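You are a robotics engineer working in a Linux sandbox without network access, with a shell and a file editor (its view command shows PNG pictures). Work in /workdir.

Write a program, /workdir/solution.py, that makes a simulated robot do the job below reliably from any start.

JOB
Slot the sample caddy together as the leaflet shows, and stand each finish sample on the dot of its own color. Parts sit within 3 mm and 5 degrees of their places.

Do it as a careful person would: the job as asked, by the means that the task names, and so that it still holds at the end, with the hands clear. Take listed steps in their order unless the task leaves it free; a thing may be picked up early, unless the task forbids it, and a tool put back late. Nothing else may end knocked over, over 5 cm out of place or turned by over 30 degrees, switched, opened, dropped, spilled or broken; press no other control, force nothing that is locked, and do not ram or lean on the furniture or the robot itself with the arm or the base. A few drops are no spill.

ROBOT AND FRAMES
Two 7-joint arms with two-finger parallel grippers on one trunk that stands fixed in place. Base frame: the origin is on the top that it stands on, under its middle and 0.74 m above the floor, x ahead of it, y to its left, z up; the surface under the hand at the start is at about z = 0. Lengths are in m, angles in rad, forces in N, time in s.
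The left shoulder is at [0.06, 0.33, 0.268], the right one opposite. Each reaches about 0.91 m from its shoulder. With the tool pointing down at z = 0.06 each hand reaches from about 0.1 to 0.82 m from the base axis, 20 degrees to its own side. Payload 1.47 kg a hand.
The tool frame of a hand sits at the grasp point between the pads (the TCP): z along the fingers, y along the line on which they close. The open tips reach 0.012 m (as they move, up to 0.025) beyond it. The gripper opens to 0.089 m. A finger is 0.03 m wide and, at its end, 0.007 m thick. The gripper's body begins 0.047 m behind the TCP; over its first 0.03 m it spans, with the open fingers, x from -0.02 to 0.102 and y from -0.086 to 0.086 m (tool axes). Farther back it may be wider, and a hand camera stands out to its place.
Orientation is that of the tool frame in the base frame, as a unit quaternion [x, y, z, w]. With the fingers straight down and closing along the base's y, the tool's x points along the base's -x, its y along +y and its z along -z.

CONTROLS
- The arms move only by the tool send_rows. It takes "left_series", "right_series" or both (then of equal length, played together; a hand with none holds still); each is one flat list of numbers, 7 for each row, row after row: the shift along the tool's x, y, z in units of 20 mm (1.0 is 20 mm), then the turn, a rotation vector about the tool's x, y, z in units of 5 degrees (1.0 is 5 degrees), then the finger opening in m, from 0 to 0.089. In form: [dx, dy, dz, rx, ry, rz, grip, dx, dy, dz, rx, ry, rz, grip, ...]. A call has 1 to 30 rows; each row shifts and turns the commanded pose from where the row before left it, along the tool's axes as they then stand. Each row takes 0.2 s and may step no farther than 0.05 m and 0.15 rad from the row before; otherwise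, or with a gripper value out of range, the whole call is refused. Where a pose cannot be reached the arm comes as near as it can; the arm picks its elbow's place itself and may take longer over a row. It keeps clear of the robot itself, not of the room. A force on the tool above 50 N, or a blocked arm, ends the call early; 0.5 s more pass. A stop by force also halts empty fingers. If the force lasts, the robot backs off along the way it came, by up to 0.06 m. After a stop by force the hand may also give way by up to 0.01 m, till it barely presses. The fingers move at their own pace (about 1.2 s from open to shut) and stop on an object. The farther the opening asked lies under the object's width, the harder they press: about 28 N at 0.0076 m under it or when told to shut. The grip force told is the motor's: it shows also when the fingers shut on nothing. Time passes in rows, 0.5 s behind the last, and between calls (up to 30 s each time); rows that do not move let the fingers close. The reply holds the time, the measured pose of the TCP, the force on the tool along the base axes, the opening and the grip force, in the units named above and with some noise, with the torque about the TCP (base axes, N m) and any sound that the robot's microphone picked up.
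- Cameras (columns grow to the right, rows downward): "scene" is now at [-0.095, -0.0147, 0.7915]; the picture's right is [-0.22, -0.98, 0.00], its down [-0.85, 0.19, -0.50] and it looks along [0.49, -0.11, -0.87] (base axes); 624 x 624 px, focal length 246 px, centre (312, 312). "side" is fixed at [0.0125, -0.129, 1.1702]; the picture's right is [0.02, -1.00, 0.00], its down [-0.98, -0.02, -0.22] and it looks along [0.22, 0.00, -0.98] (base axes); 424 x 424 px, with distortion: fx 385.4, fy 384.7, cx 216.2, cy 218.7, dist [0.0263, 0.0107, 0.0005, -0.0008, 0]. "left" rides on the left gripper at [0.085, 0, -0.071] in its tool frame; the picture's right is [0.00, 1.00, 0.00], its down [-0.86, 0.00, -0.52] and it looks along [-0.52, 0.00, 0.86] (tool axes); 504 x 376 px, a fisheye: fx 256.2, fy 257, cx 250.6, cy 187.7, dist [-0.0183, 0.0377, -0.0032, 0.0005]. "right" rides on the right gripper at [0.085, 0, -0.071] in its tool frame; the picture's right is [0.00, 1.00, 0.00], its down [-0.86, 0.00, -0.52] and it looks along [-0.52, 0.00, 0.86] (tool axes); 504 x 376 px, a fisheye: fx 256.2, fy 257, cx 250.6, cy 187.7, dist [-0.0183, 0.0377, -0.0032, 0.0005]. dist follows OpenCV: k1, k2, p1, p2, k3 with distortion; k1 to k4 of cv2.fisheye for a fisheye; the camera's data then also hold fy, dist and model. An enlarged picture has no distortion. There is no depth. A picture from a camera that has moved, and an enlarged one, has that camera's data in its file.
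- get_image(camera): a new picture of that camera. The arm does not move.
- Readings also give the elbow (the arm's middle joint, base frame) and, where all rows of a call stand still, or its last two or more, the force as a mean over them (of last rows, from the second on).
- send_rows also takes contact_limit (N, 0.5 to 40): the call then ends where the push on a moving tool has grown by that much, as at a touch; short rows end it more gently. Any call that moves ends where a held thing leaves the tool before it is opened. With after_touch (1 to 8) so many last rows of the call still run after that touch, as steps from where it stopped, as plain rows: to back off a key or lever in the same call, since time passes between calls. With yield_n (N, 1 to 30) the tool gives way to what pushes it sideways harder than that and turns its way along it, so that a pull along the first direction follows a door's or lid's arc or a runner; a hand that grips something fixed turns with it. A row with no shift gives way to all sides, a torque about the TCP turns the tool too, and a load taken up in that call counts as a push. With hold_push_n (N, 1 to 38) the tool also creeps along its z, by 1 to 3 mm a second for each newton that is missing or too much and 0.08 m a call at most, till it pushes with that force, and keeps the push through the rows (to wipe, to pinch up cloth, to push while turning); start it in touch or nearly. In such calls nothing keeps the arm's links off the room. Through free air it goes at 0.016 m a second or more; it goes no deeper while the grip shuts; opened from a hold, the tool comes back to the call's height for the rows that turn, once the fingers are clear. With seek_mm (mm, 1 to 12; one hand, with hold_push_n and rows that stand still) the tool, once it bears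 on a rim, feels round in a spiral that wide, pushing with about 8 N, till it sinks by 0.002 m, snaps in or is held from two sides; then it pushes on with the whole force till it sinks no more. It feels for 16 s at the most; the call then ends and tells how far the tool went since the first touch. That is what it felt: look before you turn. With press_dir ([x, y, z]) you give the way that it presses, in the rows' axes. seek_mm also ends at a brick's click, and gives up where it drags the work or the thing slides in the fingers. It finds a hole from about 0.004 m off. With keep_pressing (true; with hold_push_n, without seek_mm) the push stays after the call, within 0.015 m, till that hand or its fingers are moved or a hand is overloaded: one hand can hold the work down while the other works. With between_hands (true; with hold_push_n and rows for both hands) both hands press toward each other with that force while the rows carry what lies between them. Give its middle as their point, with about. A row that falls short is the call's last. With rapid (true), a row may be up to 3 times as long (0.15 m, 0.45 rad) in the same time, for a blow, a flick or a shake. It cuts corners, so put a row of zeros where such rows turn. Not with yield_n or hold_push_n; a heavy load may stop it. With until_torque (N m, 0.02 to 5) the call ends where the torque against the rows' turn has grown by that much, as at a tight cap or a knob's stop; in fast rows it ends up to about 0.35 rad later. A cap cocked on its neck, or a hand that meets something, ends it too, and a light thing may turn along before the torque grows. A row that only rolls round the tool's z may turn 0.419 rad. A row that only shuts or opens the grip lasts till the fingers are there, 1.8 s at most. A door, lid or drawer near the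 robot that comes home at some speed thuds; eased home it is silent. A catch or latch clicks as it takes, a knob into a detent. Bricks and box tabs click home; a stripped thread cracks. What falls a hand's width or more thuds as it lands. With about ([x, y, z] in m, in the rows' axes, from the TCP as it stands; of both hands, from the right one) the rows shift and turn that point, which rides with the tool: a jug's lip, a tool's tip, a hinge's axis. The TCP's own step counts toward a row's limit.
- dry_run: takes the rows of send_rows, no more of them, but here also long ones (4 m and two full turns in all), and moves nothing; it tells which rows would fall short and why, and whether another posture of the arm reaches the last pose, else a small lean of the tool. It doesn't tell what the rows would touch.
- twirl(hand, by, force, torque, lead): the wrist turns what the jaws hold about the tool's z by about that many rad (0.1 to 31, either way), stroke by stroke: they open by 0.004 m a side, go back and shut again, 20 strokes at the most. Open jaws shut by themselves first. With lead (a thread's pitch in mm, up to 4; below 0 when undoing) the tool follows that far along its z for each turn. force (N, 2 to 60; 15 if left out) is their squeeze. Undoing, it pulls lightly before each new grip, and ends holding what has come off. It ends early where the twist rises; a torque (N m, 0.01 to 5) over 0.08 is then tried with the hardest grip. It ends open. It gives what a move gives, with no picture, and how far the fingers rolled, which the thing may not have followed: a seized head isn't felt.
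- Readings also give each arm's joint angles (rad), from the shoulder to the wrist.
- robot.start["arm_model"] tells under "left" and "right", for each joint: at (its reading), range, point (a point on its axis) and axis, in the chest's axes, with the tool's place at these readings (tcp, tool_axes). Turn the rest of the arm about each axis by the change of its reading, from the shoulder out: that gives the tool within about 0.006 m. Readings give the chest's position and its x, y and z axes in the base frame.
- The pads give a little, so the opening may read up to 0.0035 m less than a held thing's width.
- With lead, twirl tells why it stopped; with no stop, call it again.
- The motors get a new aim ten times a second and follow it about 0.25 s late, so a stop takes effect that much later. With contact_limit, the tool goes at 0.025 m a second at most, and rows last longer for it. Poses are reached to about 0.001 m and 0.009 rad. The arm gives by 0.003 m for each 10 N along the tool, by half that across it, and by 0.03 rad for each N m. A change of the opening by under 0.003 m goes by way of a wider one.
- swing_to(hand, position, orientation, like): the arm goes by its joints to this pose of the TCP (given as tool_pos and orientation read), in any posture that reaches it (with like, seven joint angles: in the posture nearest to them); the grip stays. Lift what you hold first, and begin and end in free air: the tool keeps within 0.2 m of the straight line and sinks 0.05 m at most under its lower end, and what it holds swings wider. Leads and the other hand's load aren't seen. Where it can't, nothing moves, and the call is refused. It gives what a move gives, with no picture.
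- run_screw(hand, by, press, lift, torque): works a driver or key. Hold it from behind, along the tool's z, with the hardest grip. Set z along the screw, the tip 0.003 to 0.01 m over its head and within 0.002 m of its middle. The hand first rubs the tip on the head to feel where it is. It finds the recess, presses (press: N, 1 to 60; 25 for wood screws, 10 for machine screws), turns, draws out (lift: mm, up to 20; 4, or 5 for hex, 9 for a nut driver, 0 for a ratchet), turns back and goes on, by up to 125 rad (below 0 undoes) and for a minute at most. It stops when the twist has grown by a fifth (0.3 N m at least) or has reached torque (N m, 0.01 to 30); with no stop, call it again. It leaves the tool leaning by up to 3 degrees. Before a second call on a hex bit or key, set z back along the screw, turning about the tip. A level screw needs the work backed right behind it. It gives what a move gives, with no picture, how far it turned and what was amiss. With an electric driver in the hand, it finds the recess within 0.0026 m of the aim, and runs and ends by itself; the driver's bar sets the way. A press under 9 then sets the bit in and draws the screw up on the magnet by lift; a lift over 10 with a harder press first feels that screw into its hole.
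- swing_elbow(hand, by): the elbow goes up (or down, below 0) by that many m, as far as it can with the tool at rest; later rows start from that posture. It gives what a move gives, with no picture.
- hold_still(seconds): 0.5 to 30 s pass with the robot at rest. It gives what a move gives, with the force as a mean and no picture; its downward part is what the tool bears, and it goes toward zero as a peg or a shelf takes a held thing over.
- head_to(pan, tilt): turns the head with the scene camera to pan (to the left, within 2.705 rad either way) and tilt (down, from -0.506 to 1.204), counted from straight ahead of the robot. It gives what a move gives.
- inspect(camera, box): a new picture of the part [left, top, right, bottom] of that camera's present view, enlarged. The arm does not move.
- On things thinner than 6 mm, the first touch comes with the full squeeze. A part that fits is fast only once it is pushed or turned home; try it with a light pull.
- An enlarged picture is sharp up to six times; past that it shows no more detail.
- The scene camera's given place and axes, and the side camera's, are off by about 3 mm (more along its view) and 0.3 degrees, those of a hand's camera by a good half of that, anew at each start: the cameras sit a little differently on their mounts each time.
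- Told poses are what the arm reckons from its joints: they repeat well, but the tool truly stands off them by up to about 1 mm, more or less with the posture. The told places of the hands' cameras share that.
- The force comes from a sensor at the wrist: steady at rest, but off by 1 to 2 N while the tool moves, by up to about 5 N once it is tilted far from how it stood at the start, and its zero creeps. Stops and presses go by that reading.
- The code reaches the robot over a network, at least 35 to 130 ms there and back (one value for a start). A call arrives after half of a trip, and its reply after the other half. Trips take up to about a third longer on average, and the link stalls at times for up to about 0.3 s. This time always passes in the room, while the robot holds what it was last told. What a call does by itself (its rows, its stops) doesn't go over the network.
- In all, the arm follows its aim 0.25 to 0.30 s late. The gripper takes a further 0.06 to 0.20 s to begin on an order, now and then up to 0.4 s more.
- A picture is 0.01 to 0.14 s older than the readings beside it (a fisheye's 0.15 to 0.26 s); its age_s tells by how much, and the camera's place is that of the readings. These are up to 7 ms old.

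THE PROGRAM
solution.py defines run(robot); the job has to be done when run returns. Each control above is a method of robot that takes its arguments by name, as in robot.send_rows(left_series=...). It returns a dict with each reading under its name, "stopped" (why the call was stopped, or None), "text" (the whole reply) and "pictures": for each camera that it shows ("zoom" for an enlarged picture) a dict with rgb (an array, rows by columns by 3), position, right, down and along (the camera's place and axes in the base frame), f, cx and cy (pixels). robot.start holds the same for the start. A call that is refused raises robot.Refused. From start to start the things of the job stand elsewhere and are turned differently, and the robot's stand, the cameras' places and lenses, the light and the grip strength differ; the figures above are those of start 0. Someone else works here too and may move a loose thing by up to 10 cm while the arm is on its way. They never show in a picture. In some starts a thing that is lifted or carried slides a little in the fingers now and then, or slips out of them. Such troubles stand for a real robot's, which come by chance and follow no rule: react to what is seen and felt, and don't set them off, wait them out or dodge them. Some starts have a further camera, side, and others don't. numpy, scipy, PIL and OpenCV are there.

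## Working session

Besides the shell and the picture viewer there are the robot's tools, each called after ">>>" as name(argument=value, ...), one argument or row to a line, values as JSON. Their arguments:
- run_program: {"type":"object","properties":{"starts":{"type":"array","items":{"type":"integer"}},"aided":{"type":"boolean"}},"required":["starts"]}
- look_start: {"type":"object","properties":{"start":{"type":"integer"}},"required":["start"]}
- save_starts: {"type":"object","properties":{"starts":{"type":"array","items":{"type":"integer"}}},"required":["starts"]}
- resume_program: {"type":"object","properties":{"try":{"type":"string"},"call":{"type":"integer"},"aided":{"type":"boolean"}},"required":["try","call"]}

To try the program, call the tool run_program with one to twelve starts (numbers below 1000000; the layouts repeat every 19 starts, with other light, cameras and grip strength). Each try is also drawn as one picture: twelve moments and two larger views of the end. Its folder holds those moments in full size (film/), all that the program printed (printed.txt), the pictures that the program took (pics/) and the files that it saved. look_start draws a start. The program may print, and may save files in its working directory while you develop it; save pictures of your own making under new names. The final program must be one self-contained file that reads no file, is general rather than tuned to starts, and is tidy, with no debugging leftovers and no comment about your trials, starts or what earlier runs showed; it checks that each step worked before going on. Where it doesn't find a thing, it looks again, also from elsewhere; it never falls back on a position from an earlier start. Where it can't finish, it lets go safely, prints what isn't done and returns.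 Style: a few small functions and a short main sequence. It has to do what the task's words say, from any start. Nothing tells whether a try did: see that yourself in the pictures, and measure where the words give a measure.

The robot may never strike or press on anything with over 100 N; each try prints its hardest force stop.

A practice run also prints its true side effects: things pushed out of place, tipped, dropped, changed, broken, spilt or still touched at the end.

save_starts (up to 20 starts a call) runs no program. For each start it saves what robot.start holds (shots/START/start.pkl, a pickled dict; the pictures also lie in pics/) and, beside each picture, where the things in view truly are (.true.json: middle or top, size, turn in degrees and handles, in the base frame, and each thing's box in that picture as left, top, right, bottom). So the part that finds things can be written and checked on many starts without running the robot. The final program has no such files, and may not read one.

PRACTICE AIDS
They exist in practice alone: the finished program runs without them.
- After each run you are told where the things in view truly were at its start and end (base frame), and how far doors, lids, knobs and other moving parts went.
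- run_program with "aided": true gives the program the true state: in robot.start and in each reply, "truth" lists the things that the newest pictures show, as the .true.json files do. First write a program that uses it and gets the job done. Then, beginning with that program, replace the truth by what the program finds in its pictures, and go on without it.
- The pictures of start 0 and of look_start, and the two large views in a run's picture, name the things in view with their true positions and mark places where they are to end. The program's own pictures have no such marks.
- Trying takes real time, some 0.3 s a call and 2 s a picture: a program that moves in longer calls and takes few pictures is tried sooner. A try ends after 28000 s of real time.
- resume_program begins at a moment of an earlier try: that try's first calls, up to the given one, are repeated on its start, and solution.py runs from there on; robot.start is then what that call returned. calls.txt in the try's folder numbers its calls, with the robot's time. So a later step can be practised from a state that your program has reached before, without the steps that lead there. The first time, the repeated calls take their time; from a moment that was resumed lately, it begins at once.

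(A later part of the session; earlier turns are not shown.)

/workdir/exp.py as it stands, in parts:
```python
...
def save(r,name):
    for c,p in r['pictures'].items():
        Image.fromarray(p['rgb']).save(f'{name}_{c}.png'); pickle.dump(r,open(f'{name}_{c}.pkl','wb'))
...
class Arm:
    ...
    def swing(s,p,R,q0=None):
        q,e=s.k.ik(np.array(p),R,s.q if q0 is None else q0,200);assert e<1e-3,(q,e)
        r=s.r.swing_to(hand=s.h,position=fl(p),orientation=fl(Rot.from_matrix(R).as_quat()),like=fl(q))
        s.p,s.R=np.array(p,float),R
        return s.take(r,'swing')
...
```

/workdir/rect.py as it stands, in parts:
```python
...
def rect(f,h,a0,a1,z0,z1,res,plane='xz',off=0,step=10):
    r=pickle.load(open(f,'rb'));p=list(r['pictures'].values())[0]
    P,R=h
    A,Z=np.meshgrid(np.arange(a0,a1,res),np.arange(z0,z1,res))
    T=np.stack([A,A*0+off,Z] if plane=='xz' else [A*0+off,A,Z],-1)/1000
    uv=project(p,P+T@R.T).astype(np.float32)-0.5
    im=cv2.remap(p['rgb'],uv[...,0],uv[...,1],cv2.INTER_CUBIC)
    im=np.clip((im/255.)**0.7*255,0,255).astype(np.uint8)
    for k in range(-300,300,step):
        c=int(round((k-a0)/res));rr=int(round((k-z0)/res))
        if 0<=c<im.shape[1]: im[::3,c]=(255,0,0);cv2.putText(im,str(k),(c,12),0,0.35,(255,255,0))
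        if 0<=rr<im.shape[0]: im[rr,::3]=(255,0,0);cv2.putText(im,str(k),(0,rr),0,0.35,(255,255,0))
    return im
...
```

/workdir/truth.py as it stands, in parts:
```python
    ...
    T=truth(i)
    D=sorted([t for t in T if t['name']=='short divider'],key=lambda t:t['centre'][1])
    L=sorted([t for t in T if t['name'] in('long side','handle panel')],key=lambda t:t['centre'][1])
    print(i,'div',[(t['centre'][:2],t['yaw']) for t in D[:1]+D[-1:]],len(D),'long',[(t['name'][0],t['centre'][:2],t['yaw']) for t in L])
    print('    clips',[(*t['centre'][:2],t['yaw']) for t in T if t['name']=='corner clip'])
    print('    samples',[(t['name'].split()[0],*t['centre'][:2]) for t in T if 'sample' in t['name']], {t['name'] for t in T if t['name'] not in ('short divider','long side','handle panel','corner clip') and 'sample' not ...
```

View /workdir/view/a.png

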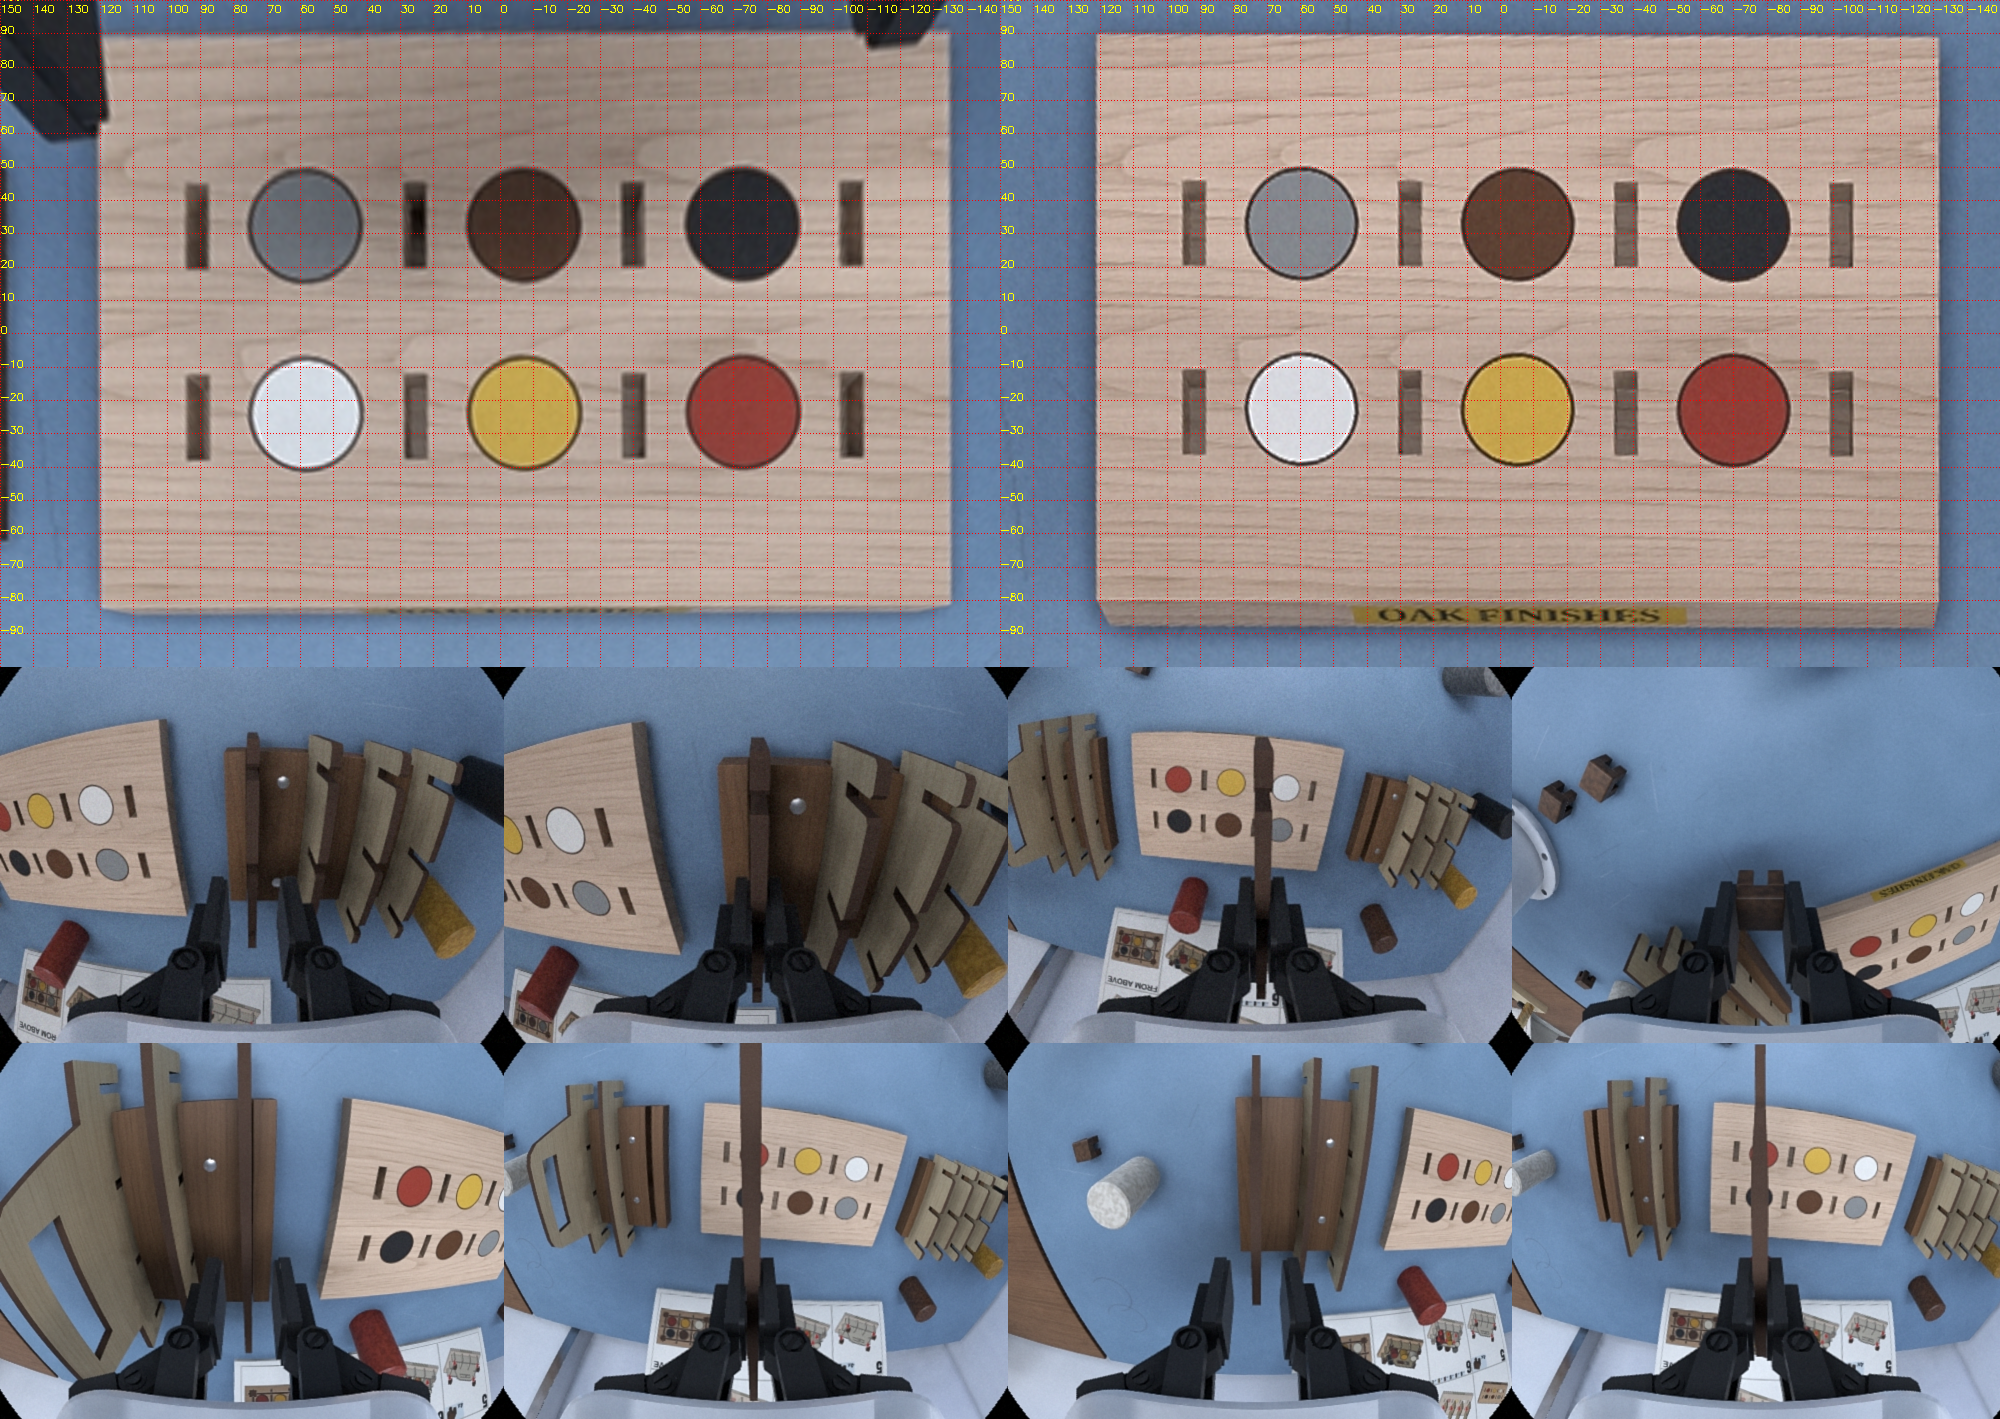

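```bash
mkdir -p /workdir/src; cd /workdir/src; cat > p1_geometry.py <<'E'
"""Slot the sample caddy together and stand each finish sample on the dot of its own color.

The scene camera finds the bench and the parts, a hand camera measures each part and its place
by fitting their edges, and a sphere model of the arms keeps every move clear of the room.
A pose is a 4 x 4 matrix in the robot's base frame; lengths are in m.
"""
import itertools
from dataclasses import dataclass

import cv2
import numpy as np
from scipy import ndimage
from scipy.sparse.csgraph import dijkstra
from scipy.spatial.transform import Rotation

MM = 0.001
DEG = np.pi / 180


# ---------------------------------------------------------------- poses

def pose(x=0.0, y=0.0, z=0.0, rx=0.0, ry=0.0, rz=0.0):
    """A shift and a rotation vector as a pose; arrays give a stack of poses."""
    v = np.stack(np.broadcast_arrays(x, y, z, rx, ry, rz), -1).astype(float)
    T = np.tile(np.eye(4), v.shape[:-1] + (1, 1))
    T[..., :3, :3] = Rotation.from_rotvec(v[..., 3:].reshape(-1, 3)).as_matrix().reshape(v.shape[:-1] + (3, 3))
    T[..., :3, 3] = v[..., :3]
    return T


def vector(T):
    """The shift and rotation vector of a pose or a stack of poses."""
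    turn = Rotation.from_matrix(T[..., :3, :3].reshape(-1, 3, 3)).as_rotvec()
    return np.concatenate([T[..., :3, 3], turn.reshape(T.shape[:-2] + (3,))], -1)


def apply(T, points):
    return points @ np.swapaxes(T[..., :3, :3], -1, -2) + T[..., None, :3, 3]


def unit(v):
    return v / np.maximum(np.linalg.norm(v, axis=-1, keepdims=True), 1e-12)


def heading(T):
    return np.arctan2(T[1, 0], T[0, 0])


def level(T, z):
    """The same place and heading, upright at the height z."""
    return pose(T[0, 3], T[1, 3], z, rz=heading(T))


def apart(A, B):
    return np.linalg.norm(A[:2, 3] - B[:2, 3])


inv = np.linalg.inv
DOWN = pose(ry=np.pi)


# ---------------------------------------------------------------- shapes of the parts

class Prism:
    """An outline (mm) in the x-y plane of `frame`, drawn out along z from `low` to `high`."""

    def __init__(self, outline, low, high, frame=np.eye(4), round_sides=False):
        self.outline = np.array(outline, float) * MM
        self.low, self.high, self.frame, self.round_sides = low * MM, high * MM, frame, round_sides

    def edges(self, step):
        """Rows of point, tangent, the normals of both faces, and whether it shows only in outline."""
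        sides = np.roll(self.outline, -1, 0) - self.outline
        normals = np.c_[unit(sides)[:, 1], -unit(sides)[:, 0], np.zeros(len(sides))]
        rows = []
        for i, (a, side) in enumerate(zip(self.outline, sides)):
            for z, cap in ((self.low, -1), (self.high, 1)):
                rows += line([*a, z], [*(a + side), z], normals[i], [0, 0, cap], step)
            rows += line([*a, self.low], [*a, self.high], normals[i - 1], normals[i], step, self.round_sides)
        return moved(np.array(rows), self.frame)

    def hides(self, T, eye, points):
        """Which points this solid, standing at T, hides from the eye."""
        into = inv(T @ self.frame)
        eye = apply(into, eye[None])[0]
        ray = apply(into, points) - eye
        ends = (np.array([self.low + 0.1 * MM, self.high - 0.1 * MM]) - eye[2]) / (ray[:, 2:] + 1e-12)
        enter = np.maximum(ends.min(1), 0)[:, None]
        leave = np.minimum(ends.max(1), 1 - 0.8 * MM / np.linalg.norm(ray, axis=1))[:, None]
        corner = self.outline - eye[:2]
        side = np.roll(corner, -1, 0) - corner
        det = ray[:, :1] * side[:, 1] - ray[:, 1:2] * side[:, 0] + 1e-15
        along = (corner[:, 0] * side[:, 1] - corner[:, 1] * side[:, 0]) / det
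        share = (corner[:, 0] * ray[:, 1:2] - corner[:, 1] * ray[:, :1]) / det
        crosses = (share >= 0) & (share < 1)
        through = (crosses & (along > enter) & (along < leave)).any(1)
        return (enter < leave)[:, 0] & (through | ((crosses & (along > leave)).sum(1) % 2 == 1))


def line(a, b, normal_a, normal_b, step, outline_only=False):
    a, b = np.array(a, float), np.array(b, float)
    count = max(1, round(np.linalg.norm(b - a) / step))
    return [[*(a + (b - a) * (i + 0.5) / count), *unit(b - a), *normal_a, *normal_b, outline_only]
            for i in range(count)]


def moved(edges, T):
    out = edges.copy()
    out[:, :12] = (edges[:, :12].reshape(-1, 4, 3) @ T[:3, :3].T).reshape(-1, 12)
    out[:, :3] += T[:3, 3]
    return out


def rectangle(x0, x1, y0, y1):
    return [(x0, y0), (x1, y0), (x1, y1), (x0, y1)]


def circle(radius, x=0.0, y=0.0, count=36):
    return [(x + radius * np.cos(t), y + radius * np.sin(t)) for t in np.arange(count) * 2 * np.pi / count]


def mirrored(half):
    return half + [(-x, z) for x, z in reversed(half)]


def notch(x, mouth, way):
    """A chamfered notch in the edge at the height `mouth`, cut upward (way 1) or downward (-1)."""
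    half = [(5.9, 0), (3.4, 2.5), (3.4, 25)]
    return [(x + way * side * dx, mouth + way * dz) for side, run in ((-1, half), (1, half[::-1])) for dx, dz in run]


@dataclass(eq=False)
class Shape:
    """Solids for the cameras and boxes (x0, x1, y0, y1, z0, z1 in mm) for the planner."""
    name: str
    solids: list
    boxes: list
    step: float = 2 * MM
    marks: tuple = ()

    def __post_init__(self):
        rows = [solid.edges(self.step) for solid in self.solids]
        for mark in self.marks:
            for a, b in zip(np.array(mark) * MM, np.roll(mark, -1, 0) * MM):
                rows.append(np.array(line([*a, 0], [*b, 0], [0, 0, 1], [0, 0, 1], self.step)))
        self.edges = np.vstack(rows)
        self.height = max(box[5] for box in self.boxes) * MM
        self.length = max(box[1] for box in self.boxes) * MM * 2


UPRIGHT = pose(rx=np.pi / 2)
SLOTS_Y = (-96, -32, 32, 96)
SIDES_X = (-55, 55)
DOTS = [(x, y) for x in (27.5, -27.5) for y in (64, 0, -64)]
BASE_TOP = 18 * MM
WALL = 50 * MM
CLIP_NOTCH = 12 * MM

_COMB = notch(32, 0, 1) + notch(96, 0, 1) + [(110.5, 0), (113, 2.5), (113, 50)]
_CLIP = mirrored([(3.4, 12), (3.4, 0), (11.5, 0), (11.5, 22)])
DIVIDER = Shape("short divider", [Prism(mirrored(
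    [(15.5, 0), (15.5, -8), (17.5, -10), (37.5, -10), (39.5, -8), (39.5, 0), (72, 0), (72, 47.5), (69.5, 50)]
    + notch(55, 50, -1) + notch(0, 50, -1)[:3]), -3, 3, UPRIGHT)], [(-72, 72, -3, 3, -10, 50)], 1.5 * MM)
LONG_SIDE = Shape("long side", [Prism(mirrored(_COMB), -3, 3, UPRIGHT)], [(-113, 113, -3, 3, 0, 50)], 1.5 * MM)
HANDLE = Shape("handle panel", [Prism(mirrored(_COMB + [(78, 50), (58, 115), (51, 122), (40, 125)]), -3, 3, UPRIGHT)],
               [(-113, 113, -3, 3, 0, 50), (-78, 78, -3, 3, 50, 80), (-69, 69, -3, 3, 80, 100),
                (-63, 63, -3, 3, 100, 113), (-59, 59, -3, 3, 113, 125)], 1.5 * MM)
CLIP = Shape("corner clip", [Prism(rectangle(-11.5, 11.5, -11.5, 11.5), 0, 22)], [(-11.5, 11.5, -11.5, 11.5, 0, 22)], MM)
SAMPLE = Shape("finish sample", [Prism(circle(22.5), 0, 80, round_sides=True)], [(-21, 21, -21, 21, 0, 80)], 3 * MM)
BASE = Shape("base", [Prism(rectangle(-85, 85, -125, 125), -18, 0)], [(-85, 85, -125, 125, -18, 0)], 3 * MM,
             [rectangle(x - 12.5, x + 12.5, y - 3.4, y + 3.4) for x in (-27.5, 27.5) for y in SLOTS_Y]
             + [circle(16.8, *dot) for dot in DOTS])


# ---------------------------------------------------------------- pictures

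class Picture:
    """A picture with its camera's place and lens."""

    def __init__(self, data):
        self.data = data
        self.rgb = np.asarray(data["rgb"], np.float32)
        self.T = np.eye(4)
        self.T[:3, :3] = Rotation.from_matrix(np.array([data[k] for k in ("right", "down", "along")]).T).as_matrix()
        self.T[:3, 3] = data["position"]
        self.tone = cv2.GaussianBlur(np.log(self.rgb + 25), (0, 0), 0.7)

    @property
    def eye(self):
        return self.T[:3, 3]

    def project(self, points):
        data = self.data
        v = (points - self.eye) @ self.T[:3, :3]
        if data.get("model") == "fisheye":
            radius = np.maximum(np.hypot(v[..., 0], v[..., 1]), 1e-9)
            angle = np.arctan2(radius, v[..., 2])
            scale = angle * np.polyval([*data["dist"][::-1], 1], angle ** 2) / radius
        else:
            scale = 1 / np.maximum(v[..., 2], 1e-6)
        return v[..., :2] * scale[..., None] * [data["f"], data.get("fy", data["f"])] + [data["cx"], data["cy"]]

    def shows(self, uv, border=4):
        size = np.array(self.rgb.shape[1::-1])
        return ((uv > border) & (uv < size - border)).all(-1) & (np.linalg.norm(uv - size / 2, axis=-1) < self.rim)

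    @property
    def rim(self):
        return 0.55 * self.rgb.shape[1] if self.data.get("model") == "fisheye" else np.inf


def sample(image, uv):
    """The image's values at the pixel positions uv."""
    flat = np.clip(uv.reshape(-1, 2) - 0.5, -10, 9000).astype(np.float32)
    rows = np.resize(flat, (len(flat) // 1000 + 1, 1000, 2))
    values = cv2.remap(image, rows, None, cv2.INTER_LINEAR, borderMode=cv2.BORDER_REPLICATE)
    return values.reshape((-1,) + image.shape[2:])[:len(flat)].reshape(uv.shape[:-1] + image.shape[2:])


# ---------------------------------------------------------------- fitting a shape to the edges in pictures

def visible_edges(picture, shape, T, screens):
    """The shape's edges that the picture shows, past the solids (prism, pose) that screen it."""
    edges = moved(shape.edges, T)
    view = unit(picture.eye - edges[:, :3])
    facing = np.stack([(edges[:, k:k + 3] * view).sum(1) > 0 for k in (6, 9)])
    keep = np.where(edges[:, 12] > 0, facing[0] != facing[1], facing.any(0))
    keep &= picture.shows(picture.project(edges[:, :3])) & (np.abs((edges[:, 3:6] * view).sum(1)) < 0.985)
    for solid, at in [(solid, T) for solid in shape.solids] + list(screens):
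        keep[keep] = ~solid.hides(at, picture.eye, edges[keep, :3])
    return shape.edges[keep]


def edge_pixels(picture, edges, T):
    """Where the edges lie in the picture, their normals there, and the pixels per m."""
    points = apply(T, edges[:, :3])
    uv = picture.project(points)
    tangent = unit(picture.project(apply(T, edges[:, :3] + 0.1 * MM * edges[:, 3:6])) - uv)
    offset = points - picture.eye
    depth = np.linalg.norm(offset, axis=-1) if picture.rim < np.inf else offset @ picture.T[:3, 2]
    return uv, tangent[..., ::-1] * [1, -1], picture.data["f"] / np.maximum(depth, 0.01)


def nearest_edges(picture, uv, normal, reach):
    """Along each normal, the offset (px) of the best color step within `reach` px, and its strength."""
    half = int(np.ceil(reach.max())) + 2
    steps = np.arange(-half, half + 1)
    across = uv[:, None] + normal[:, None] * steps[:, None]
    profile = np.mean([sample(picture.tone, across + k * normal[:, None, ::-1] * [1, -1]) for k in (-1, 0, 1)], 0)
    strength = np.linalg.norm(np.gradient(profile, axis=1), axis=-1)
    peaks = (strength >= np.roll(strength, 1, 1)) & (strength > np.roll(strength, -1, 1)) & (abs(steps) <= reach[:, None])
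    best = np.argmax(peaks * np.sqrt(strength) * (1 - 0.6 * (steps / reach[:, None]) ** 2), 1).clip(1, 2 * half - 1)
    rows = np.arange(len(uv))
    before, at, after = (strength[rows, best + k] for k in (-1, 0, 1))
    return steps[best] + 0.5 * (before - after) / np.minimum(before - 2 * at + after, -1e-9), at * peaks[rows, best]


def refine(pictures, shape, T, spread, reach, screens=()):
    """Fit the pose T to the edges. `spread` is how far each of its six freedoms is likely off.

    Returns the pose and the share of its visible edges that the pictures confirm."""
    spread, change, share = np.maximum(spread, 1e-6), np.zeros(6), 0.0
    for step, reach in enumerate(np.geomspace(reach, 0.3 * MM, 8)):
        now = T @ pose(*change)
        if step % 4 == 0:
            visible = [visible_edges(picture, shape, now, screens) for picture in pictures]
        if sum(map(len, visible)) < 12:
            return T, 0.0
        slopes, misses, weights = [], [], []
        for picture, edges in zip(pictures, visible):
            if len(edges):
                uv, normal, scale = edge_pixels(picture, edges, now)
                pixels = np.maximum(reach * scale, 2.0)
                miss, strength = nearest_edges(picture, uv, normal, pixels)
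                nudged = picture.project(apply(T @ pose(*(change + 1e-5 * np.eye(6)).T), edges[:, :3]))
                slopes.append(((nudged - uv) * normal).sum(-1).T / 1e-5)
                misses.append(miss)
                weights.append(np.clip(strength / 0.03 - 0.7, 0, 1) / (1 + (miss / (0.4 * pixels)) ** 2))
        slope, miss, weight = np.vstack(slopes), np.concatenate(misses), np.concatenate(weights)
        change += np.linalg.solve(slope.T * weight @ slope + np.diag(spread ** -2.0),
                                  slope.T * weight @ miss - change / spread ** 2)
        share = np.mean(weight > 0.35)
    return T @ pose(*change), share


def edge_scores(picture, edges, poses, blur):
    """For each pose, how well the edges lie on color steps in the picture, from 0 to 1."""
    scores = []
    for stack in np.array_split(poses, 1 + len(poses) * len(edges) // 300000):
        uv, normal, scale = edge_pixels(picture, edges, stack)
        gap = normal * np.maximum(blur * scale, 1.2)[..., None]
        step = np.linalg.norm(sample(picture.tone, uv + gap) - sample(picture.tone, uv - gap), axis=-1)
        scores.append((np.tanh(step / 0.25) * picture.shows(uv)).mean(-1))
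    return np.concatenate(scores)


def locate(picture, shape, T, changes, blur, spread, screens=(), tries=3):
    """Try the changes of T, refine the best few, and return the best pose with its share of edges."""
    edges = visible_edges(picture, shape, T, screens)
    if len(edges) < 12:
        return T, 0.0
    edges = edges[::1 + len(edges) // 200]
    poses = T @ changes
    scores, fits = edge_scores(picture, edges, poses, blur), []
    for _ in range(tries):
        best = poses[np.argmax(scores)]
        fits.append(refine([picture], shape, best, spread, 2 * blur, screens))
        scores[np.abs(apply(poses, edges[::20, :3]) - apply(best, edges[::20, :3])).max((1, 2)) < 2.5 * blur] = -1
    return max(fits, key=lambda fit: fit[1])


def grid(**ranges):
    """All poses whose named freedoms run from -limit to limit, each given as (limit, step)."""
    axes = [np.arange(-round(limit / step), round(limit / step) + 1) * step for limit, step in ranges.values()]
    return pose(**{name: values.ravel() for name, values in zip(ranges, np.meshgrid(*axes))})


def spread(x=0.0, y=0.0, z=0.0, rx=0.0, ry=0.0, rz=0.0):
    """Likely errors of a pose, given in mm and degrees."""
    return np.array([x * MM, y * MM, z * MM, rx * DEG, ry * DEG, rz * DEG])
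E
cd /workdir; cat > dev.py <<'E'
import json,pickle,numpy as np,cv2
from PIL import Image
def load(path):
    if path.endswith('.pkl'):
        d=pickle.load(open(path,'rb'))
        return list(d['pictures'].values())[0] if 'pictures' in d else d
    d=json.load(open(path[:-4]+'.json'));d={k:(np.array(v) if isinstance(v,list) else v) for k,v in d.items()}
    d['rgb']=np.array(Image.open(path))[...,:3];return d
def overlay(S,pic,items,sc=2):
    im=cv2.resize(pic.rgb.astype(np.uint8),None,fx=sc,fy=sc,interpolation=cv2.INTER_CUBIC)
    im=((im/255.)**0.75*255).astype(np.uint8)
    for shape,T,screens in items:
        e=S.visible_edges(pic,shape,T,screens)
        if not len(e): continue
        uv,n,s=S.edge_pixels(pic,e,T);px=np.maximum(0.0003*s,2.0);m,st=S.nearest_edges(pic,uv,n,px)
        ok=np.clip(st/0.03-0.7,0,1)/(1+(m/(0.4*px))**2)>0.35
        for (u,v),o in zip(uv*sc-0.5,ok): cv2.circle(im,(int(u*16),int(v*16)),14,(0,255,0) if o else (255,0,0),-1,cv2.LINE_AA,4)
    return im
def sheet(ims,name,cols=2):
    h=max(i.shape[0] for i in ims);w=max(i.shape[1] for i in ims)
    ims=[np.pad(i,((0,h-i.shape[0]),(0,w-i.shape[1]),(0,0))) for i in ims]
    while len(ims)%cols: ims.append(ims[0]*0)
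    Image.fromarray(np.vstack([np.hstack(ims[k:k+cols]) for k in range(0,len(ims),cols)])).save(name)
E
python3 - <<'E'
import sys;sys.path.insert(0,'src')
import p1_geometry as S
from p1_geometry import *
from dev import *
np.set_printoptions(precision=2,suppress=True,linewidth=150)
ims=[]
for f in ['runs/002_start12/base_zoom.pkl','runs/003_start12/basez_zoom.pkl','runs/003_start12/base_right.pkl','runs/003_start12/div_right.pkl','runs/003_start12/long_right.pkl','runs/005_start12/div_held_left.pkl','runs/005_start12/long_held_right.pkl','runs/005_start12/handle_zoom.pkl']:
    p=Picture(load(f))
    T,s=locate(p,BASE,pose(0.357,0.015,0.018,rz=-6*DEG),grid(x=(.008,.002),y=(.008,.002)),.002,spread(5,5,5,.5,.5,2))
    v=vector(T);print(f,v[:3]*1000,v[3:]/DEG,s)
    ims.append(overlay(S,p,[(BASE,T,())]))
    # residual per feature
    e=visible_edges(p,BASE,T,());uv,n,sc=edge_pixels(p,e,T);m,st=nearest_edges(p,uv,n,np.maximum(.001*sc,2.5))
    out=np.cross(e[:,3:6],[0,0,1]);uv2=p.project(apply(T,e[:,:3]+out*MM));r=m/((uv2-uv)*n).sum(1)
    P=e[:,:3]*1000;top=abs(P[:,2])<.01;ok=(st>.05)&top&(abs(r)<1.5)
    dot=np.min([np.hypot(P[:,0]-x,P[:,1]-y) for x,y in DOTS],0)<18;rim=(abs(P[:,0])>84.9)|(abs(P[:,1])>124.9);slot=~dot&~rim
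    g=lambda k:round(float(np.median(r[k&ok])),2) if (k&ok).any() else None
    ax=abs(e[:,3])>.9;outer=abs(P[:,0])>30
    print('   dot',g(dot),'rim long',g(rim&~ax),'rim short',g(rim&ax),'slot side',g(slot&ax),'slot end outer',g(slot&~ax&outer),'inner',g(slot&~ax&~outer),'dot outer x',g(dot&(abs(P[:,0])>40)),'inner',g(dot&(abs(P[:,0])<15)))
sheet([ims[0][250:1000,100:1108],ims[1][200:950]],'view/a.png')
E
```

```text
runs/002_start12/base_zoom.pkl [352.94  14.06  22.96] [ 0.49  0.99 -5.96] 0.8842530282637954
   dot 0.17 rim long -0.13 rim short 0.06 slot side 0.05 slot end outer 0.83 inner -0.59 dot outer x 0.59 inner 0.1
runs/003_start12/basez_zoom.pkl [354.68  12.51  18.91] [-0.12  0.43 -5.84] 0.9208053691275168
   dot 0.17 rim long -0.07 rim short 0.14 slot side -0.06 slot end outer 0.22 inner -0.66 dot outer x 0.37 inner 0.11
runs/003_start12/base_right.pkl [354.56  12.82  18.9 ] [ 0.13  0.35 -5.88] 0.8523489932885906
   dot 0.13 rim long -0.14 rim short 0.15 slot side -0.15 slot end outer 0.75 inner -0.75 dot outer x 0.23 inner 0.14
runs/003_start12/div_right.pkl [355.19  13.3   17.11] [ 0.28 -0.01 -5.88] 0.9554730983302412
   dot 0.28 rim long -0.29 rim short 0.2 slot side -0.06 slot end outer 0.71 inner -0.66 dot outer x 0.43 inner 0.12
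runs/003_start12/long_right.pkl [352.03  11.96  16.66] [-0.53  0.41 -5.89] 0.9617706237424547
   dot 0.15 rim long -0.24 rim short 0.1 slot side -0.13 slot end outer 0.63 inner -0.73 dot outer x 0.34 inner 0.11
runs/005_start12/div_held_left.pkl [351.21  15.33  21.89] [ 0.17  0.6  -5.98] 0.8418230563002681
   dot -0.07 rim long -0.24 rim short 0.32 slot side -0.25 slot end outer 0.11 inner -0.44 dot outer x -0.14 inner -0.03
runs/005_start12/long_held_right.pkl [354.16  11.22  17.6 ] [ 0.26  0.57 -5.74] 0.8763440860215054
   dot 0.1 rim long -0.19 rim short 0.37 slot side -0.14 slot end outer 0.59 inner -0.08 dot outer x 0.24 inner 0.1
runs/005_start12/handle_zoom.pkl [355.96  11.39  17.88] [-0.36  0.05 -5.99] 0.9587912087912088
   dot 0.21 rim long -0.11 rim short 0.04 slot side -0.18 slot end outer 0.77 inner -0.85 dot outer x 0.6 inner -0.03<stdin>:14: RuntimeWarning: divide by zero encountered in divide
```

View /workdir/view/a.png

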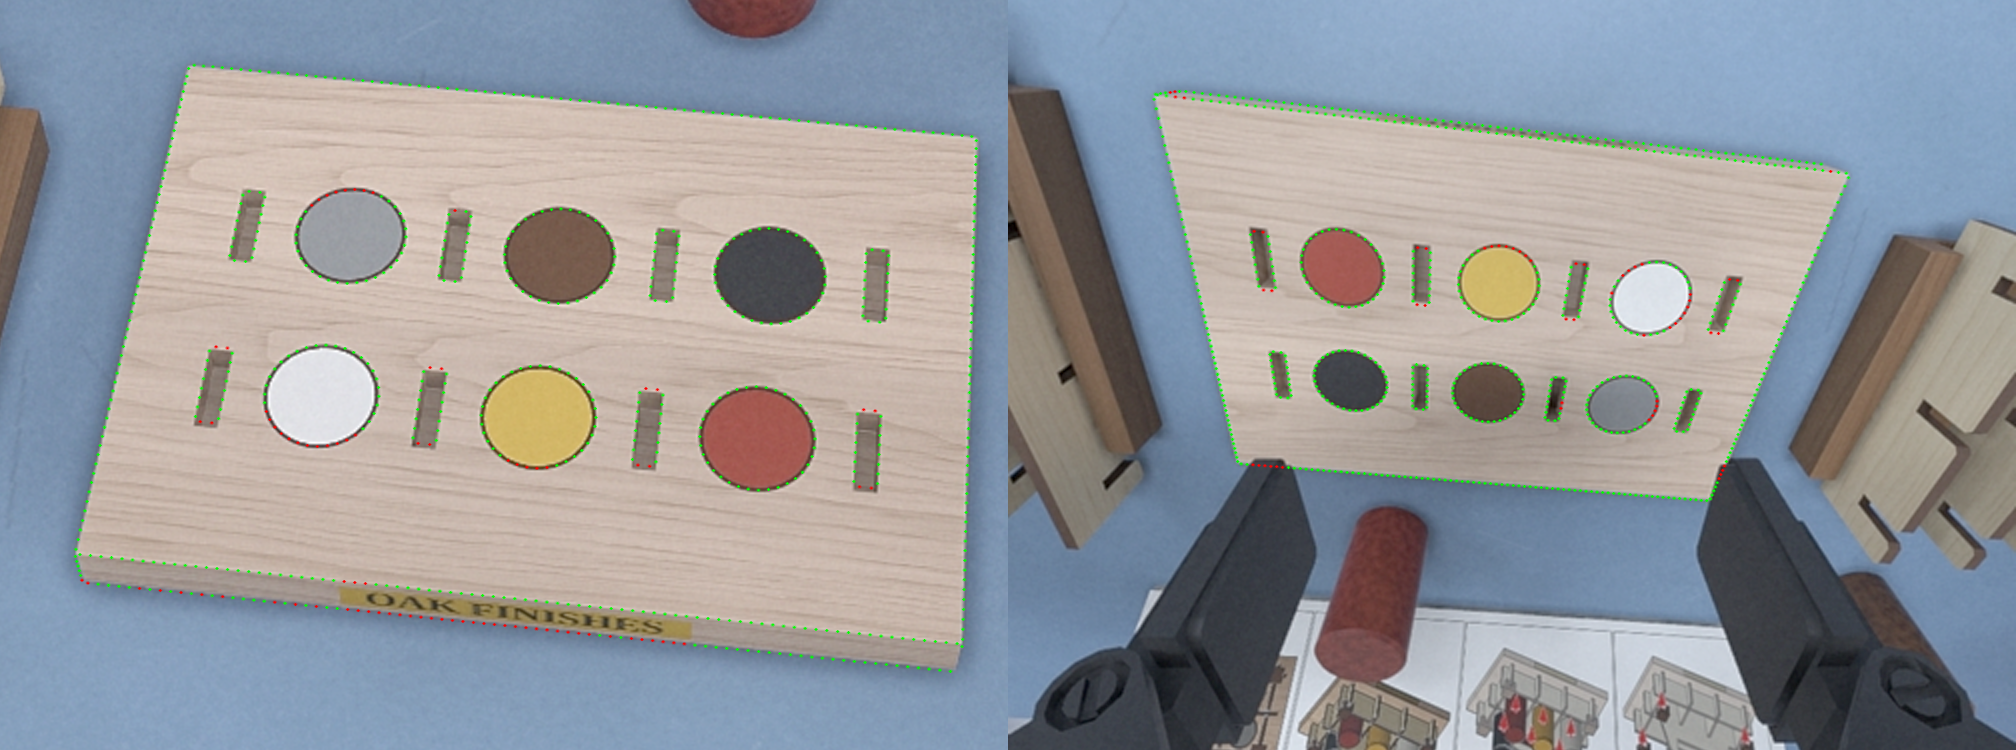

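```bash
cd /workdir; python3 - <<'E'
import sys;sys.path.insert(0,'src')
import p1_geometry as S
from p1_geometry import *
from dev import *
np.set_printoptions(precision=2,suppress=True,linewidth=150)
def pad(g,tip):
    o=[(-15,tip-41),(15,tip-41),(15,tip-3),(14.1,tip-.9),(12,tip),(-12,tip),(-14.1,tip-.9),(-15,tip-3)]
    return [Prism(o,g/2,g/2+6,UPRIGHT),Prism(o,-g/2-6,-g/2,UPRIGHT)]
F=Shape('f',pad(88.8,12),[(0,1,0,1,0,1)],1.5*MM)
ims=[]
for i,h in [(3,'left'),(5,'right'),(11,'left')]:
    s=pickle.load(open(f'shots/{i}/start.pkl','rb'));p=Picture(s['pictures'][h])
    T=np.eye(4);T[:3,:3]=Rotation.from_quat(s[h+'_orientation']).as_matrix();T[:3,3]=s[h+'_tool_pos']
    print(vector(inv(T)@p.T)*[1000,1000,1000,57.3,57.3,57.3])
    im=overlay(S,p,[(F,T,())],6)
    ims+=[im[215*6:350*6,70*6:180*6]]
p=Picture(load('runs/003_start12/basez_zoom.pkl'))
ims.append(cv2.resize(((p.rgb[320:500,20:170]/255)**.5*255).astype(np.uint8),None,fx=4.4,fy=4.4,interpolation=cv2.INTER_CUBIC))
p=Picture(load('runs/003_start12/h0_zoom.pkl'))
ims.append(((p.rgb[::-1,::-1]/255)**.5*255).astype(np.uint8))
p=Picture(load('runs/003_start12/h3_zoom.pkl'))
ims.append(((p.rgb[::-1,::-1]/255)**.5*255).astype(np.uint8))
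sheet(ims,'view/a.png',3)
E
```

```text
[ 85.3    0.1  -71.4  -24.47 -24.43  87.6 ]
[ 85.64  -0.28 -69.03 -24.37 -24.38  87.61]
[ 85.1   -0.34 -71.6  -24.38 -24.37  87.54]
```

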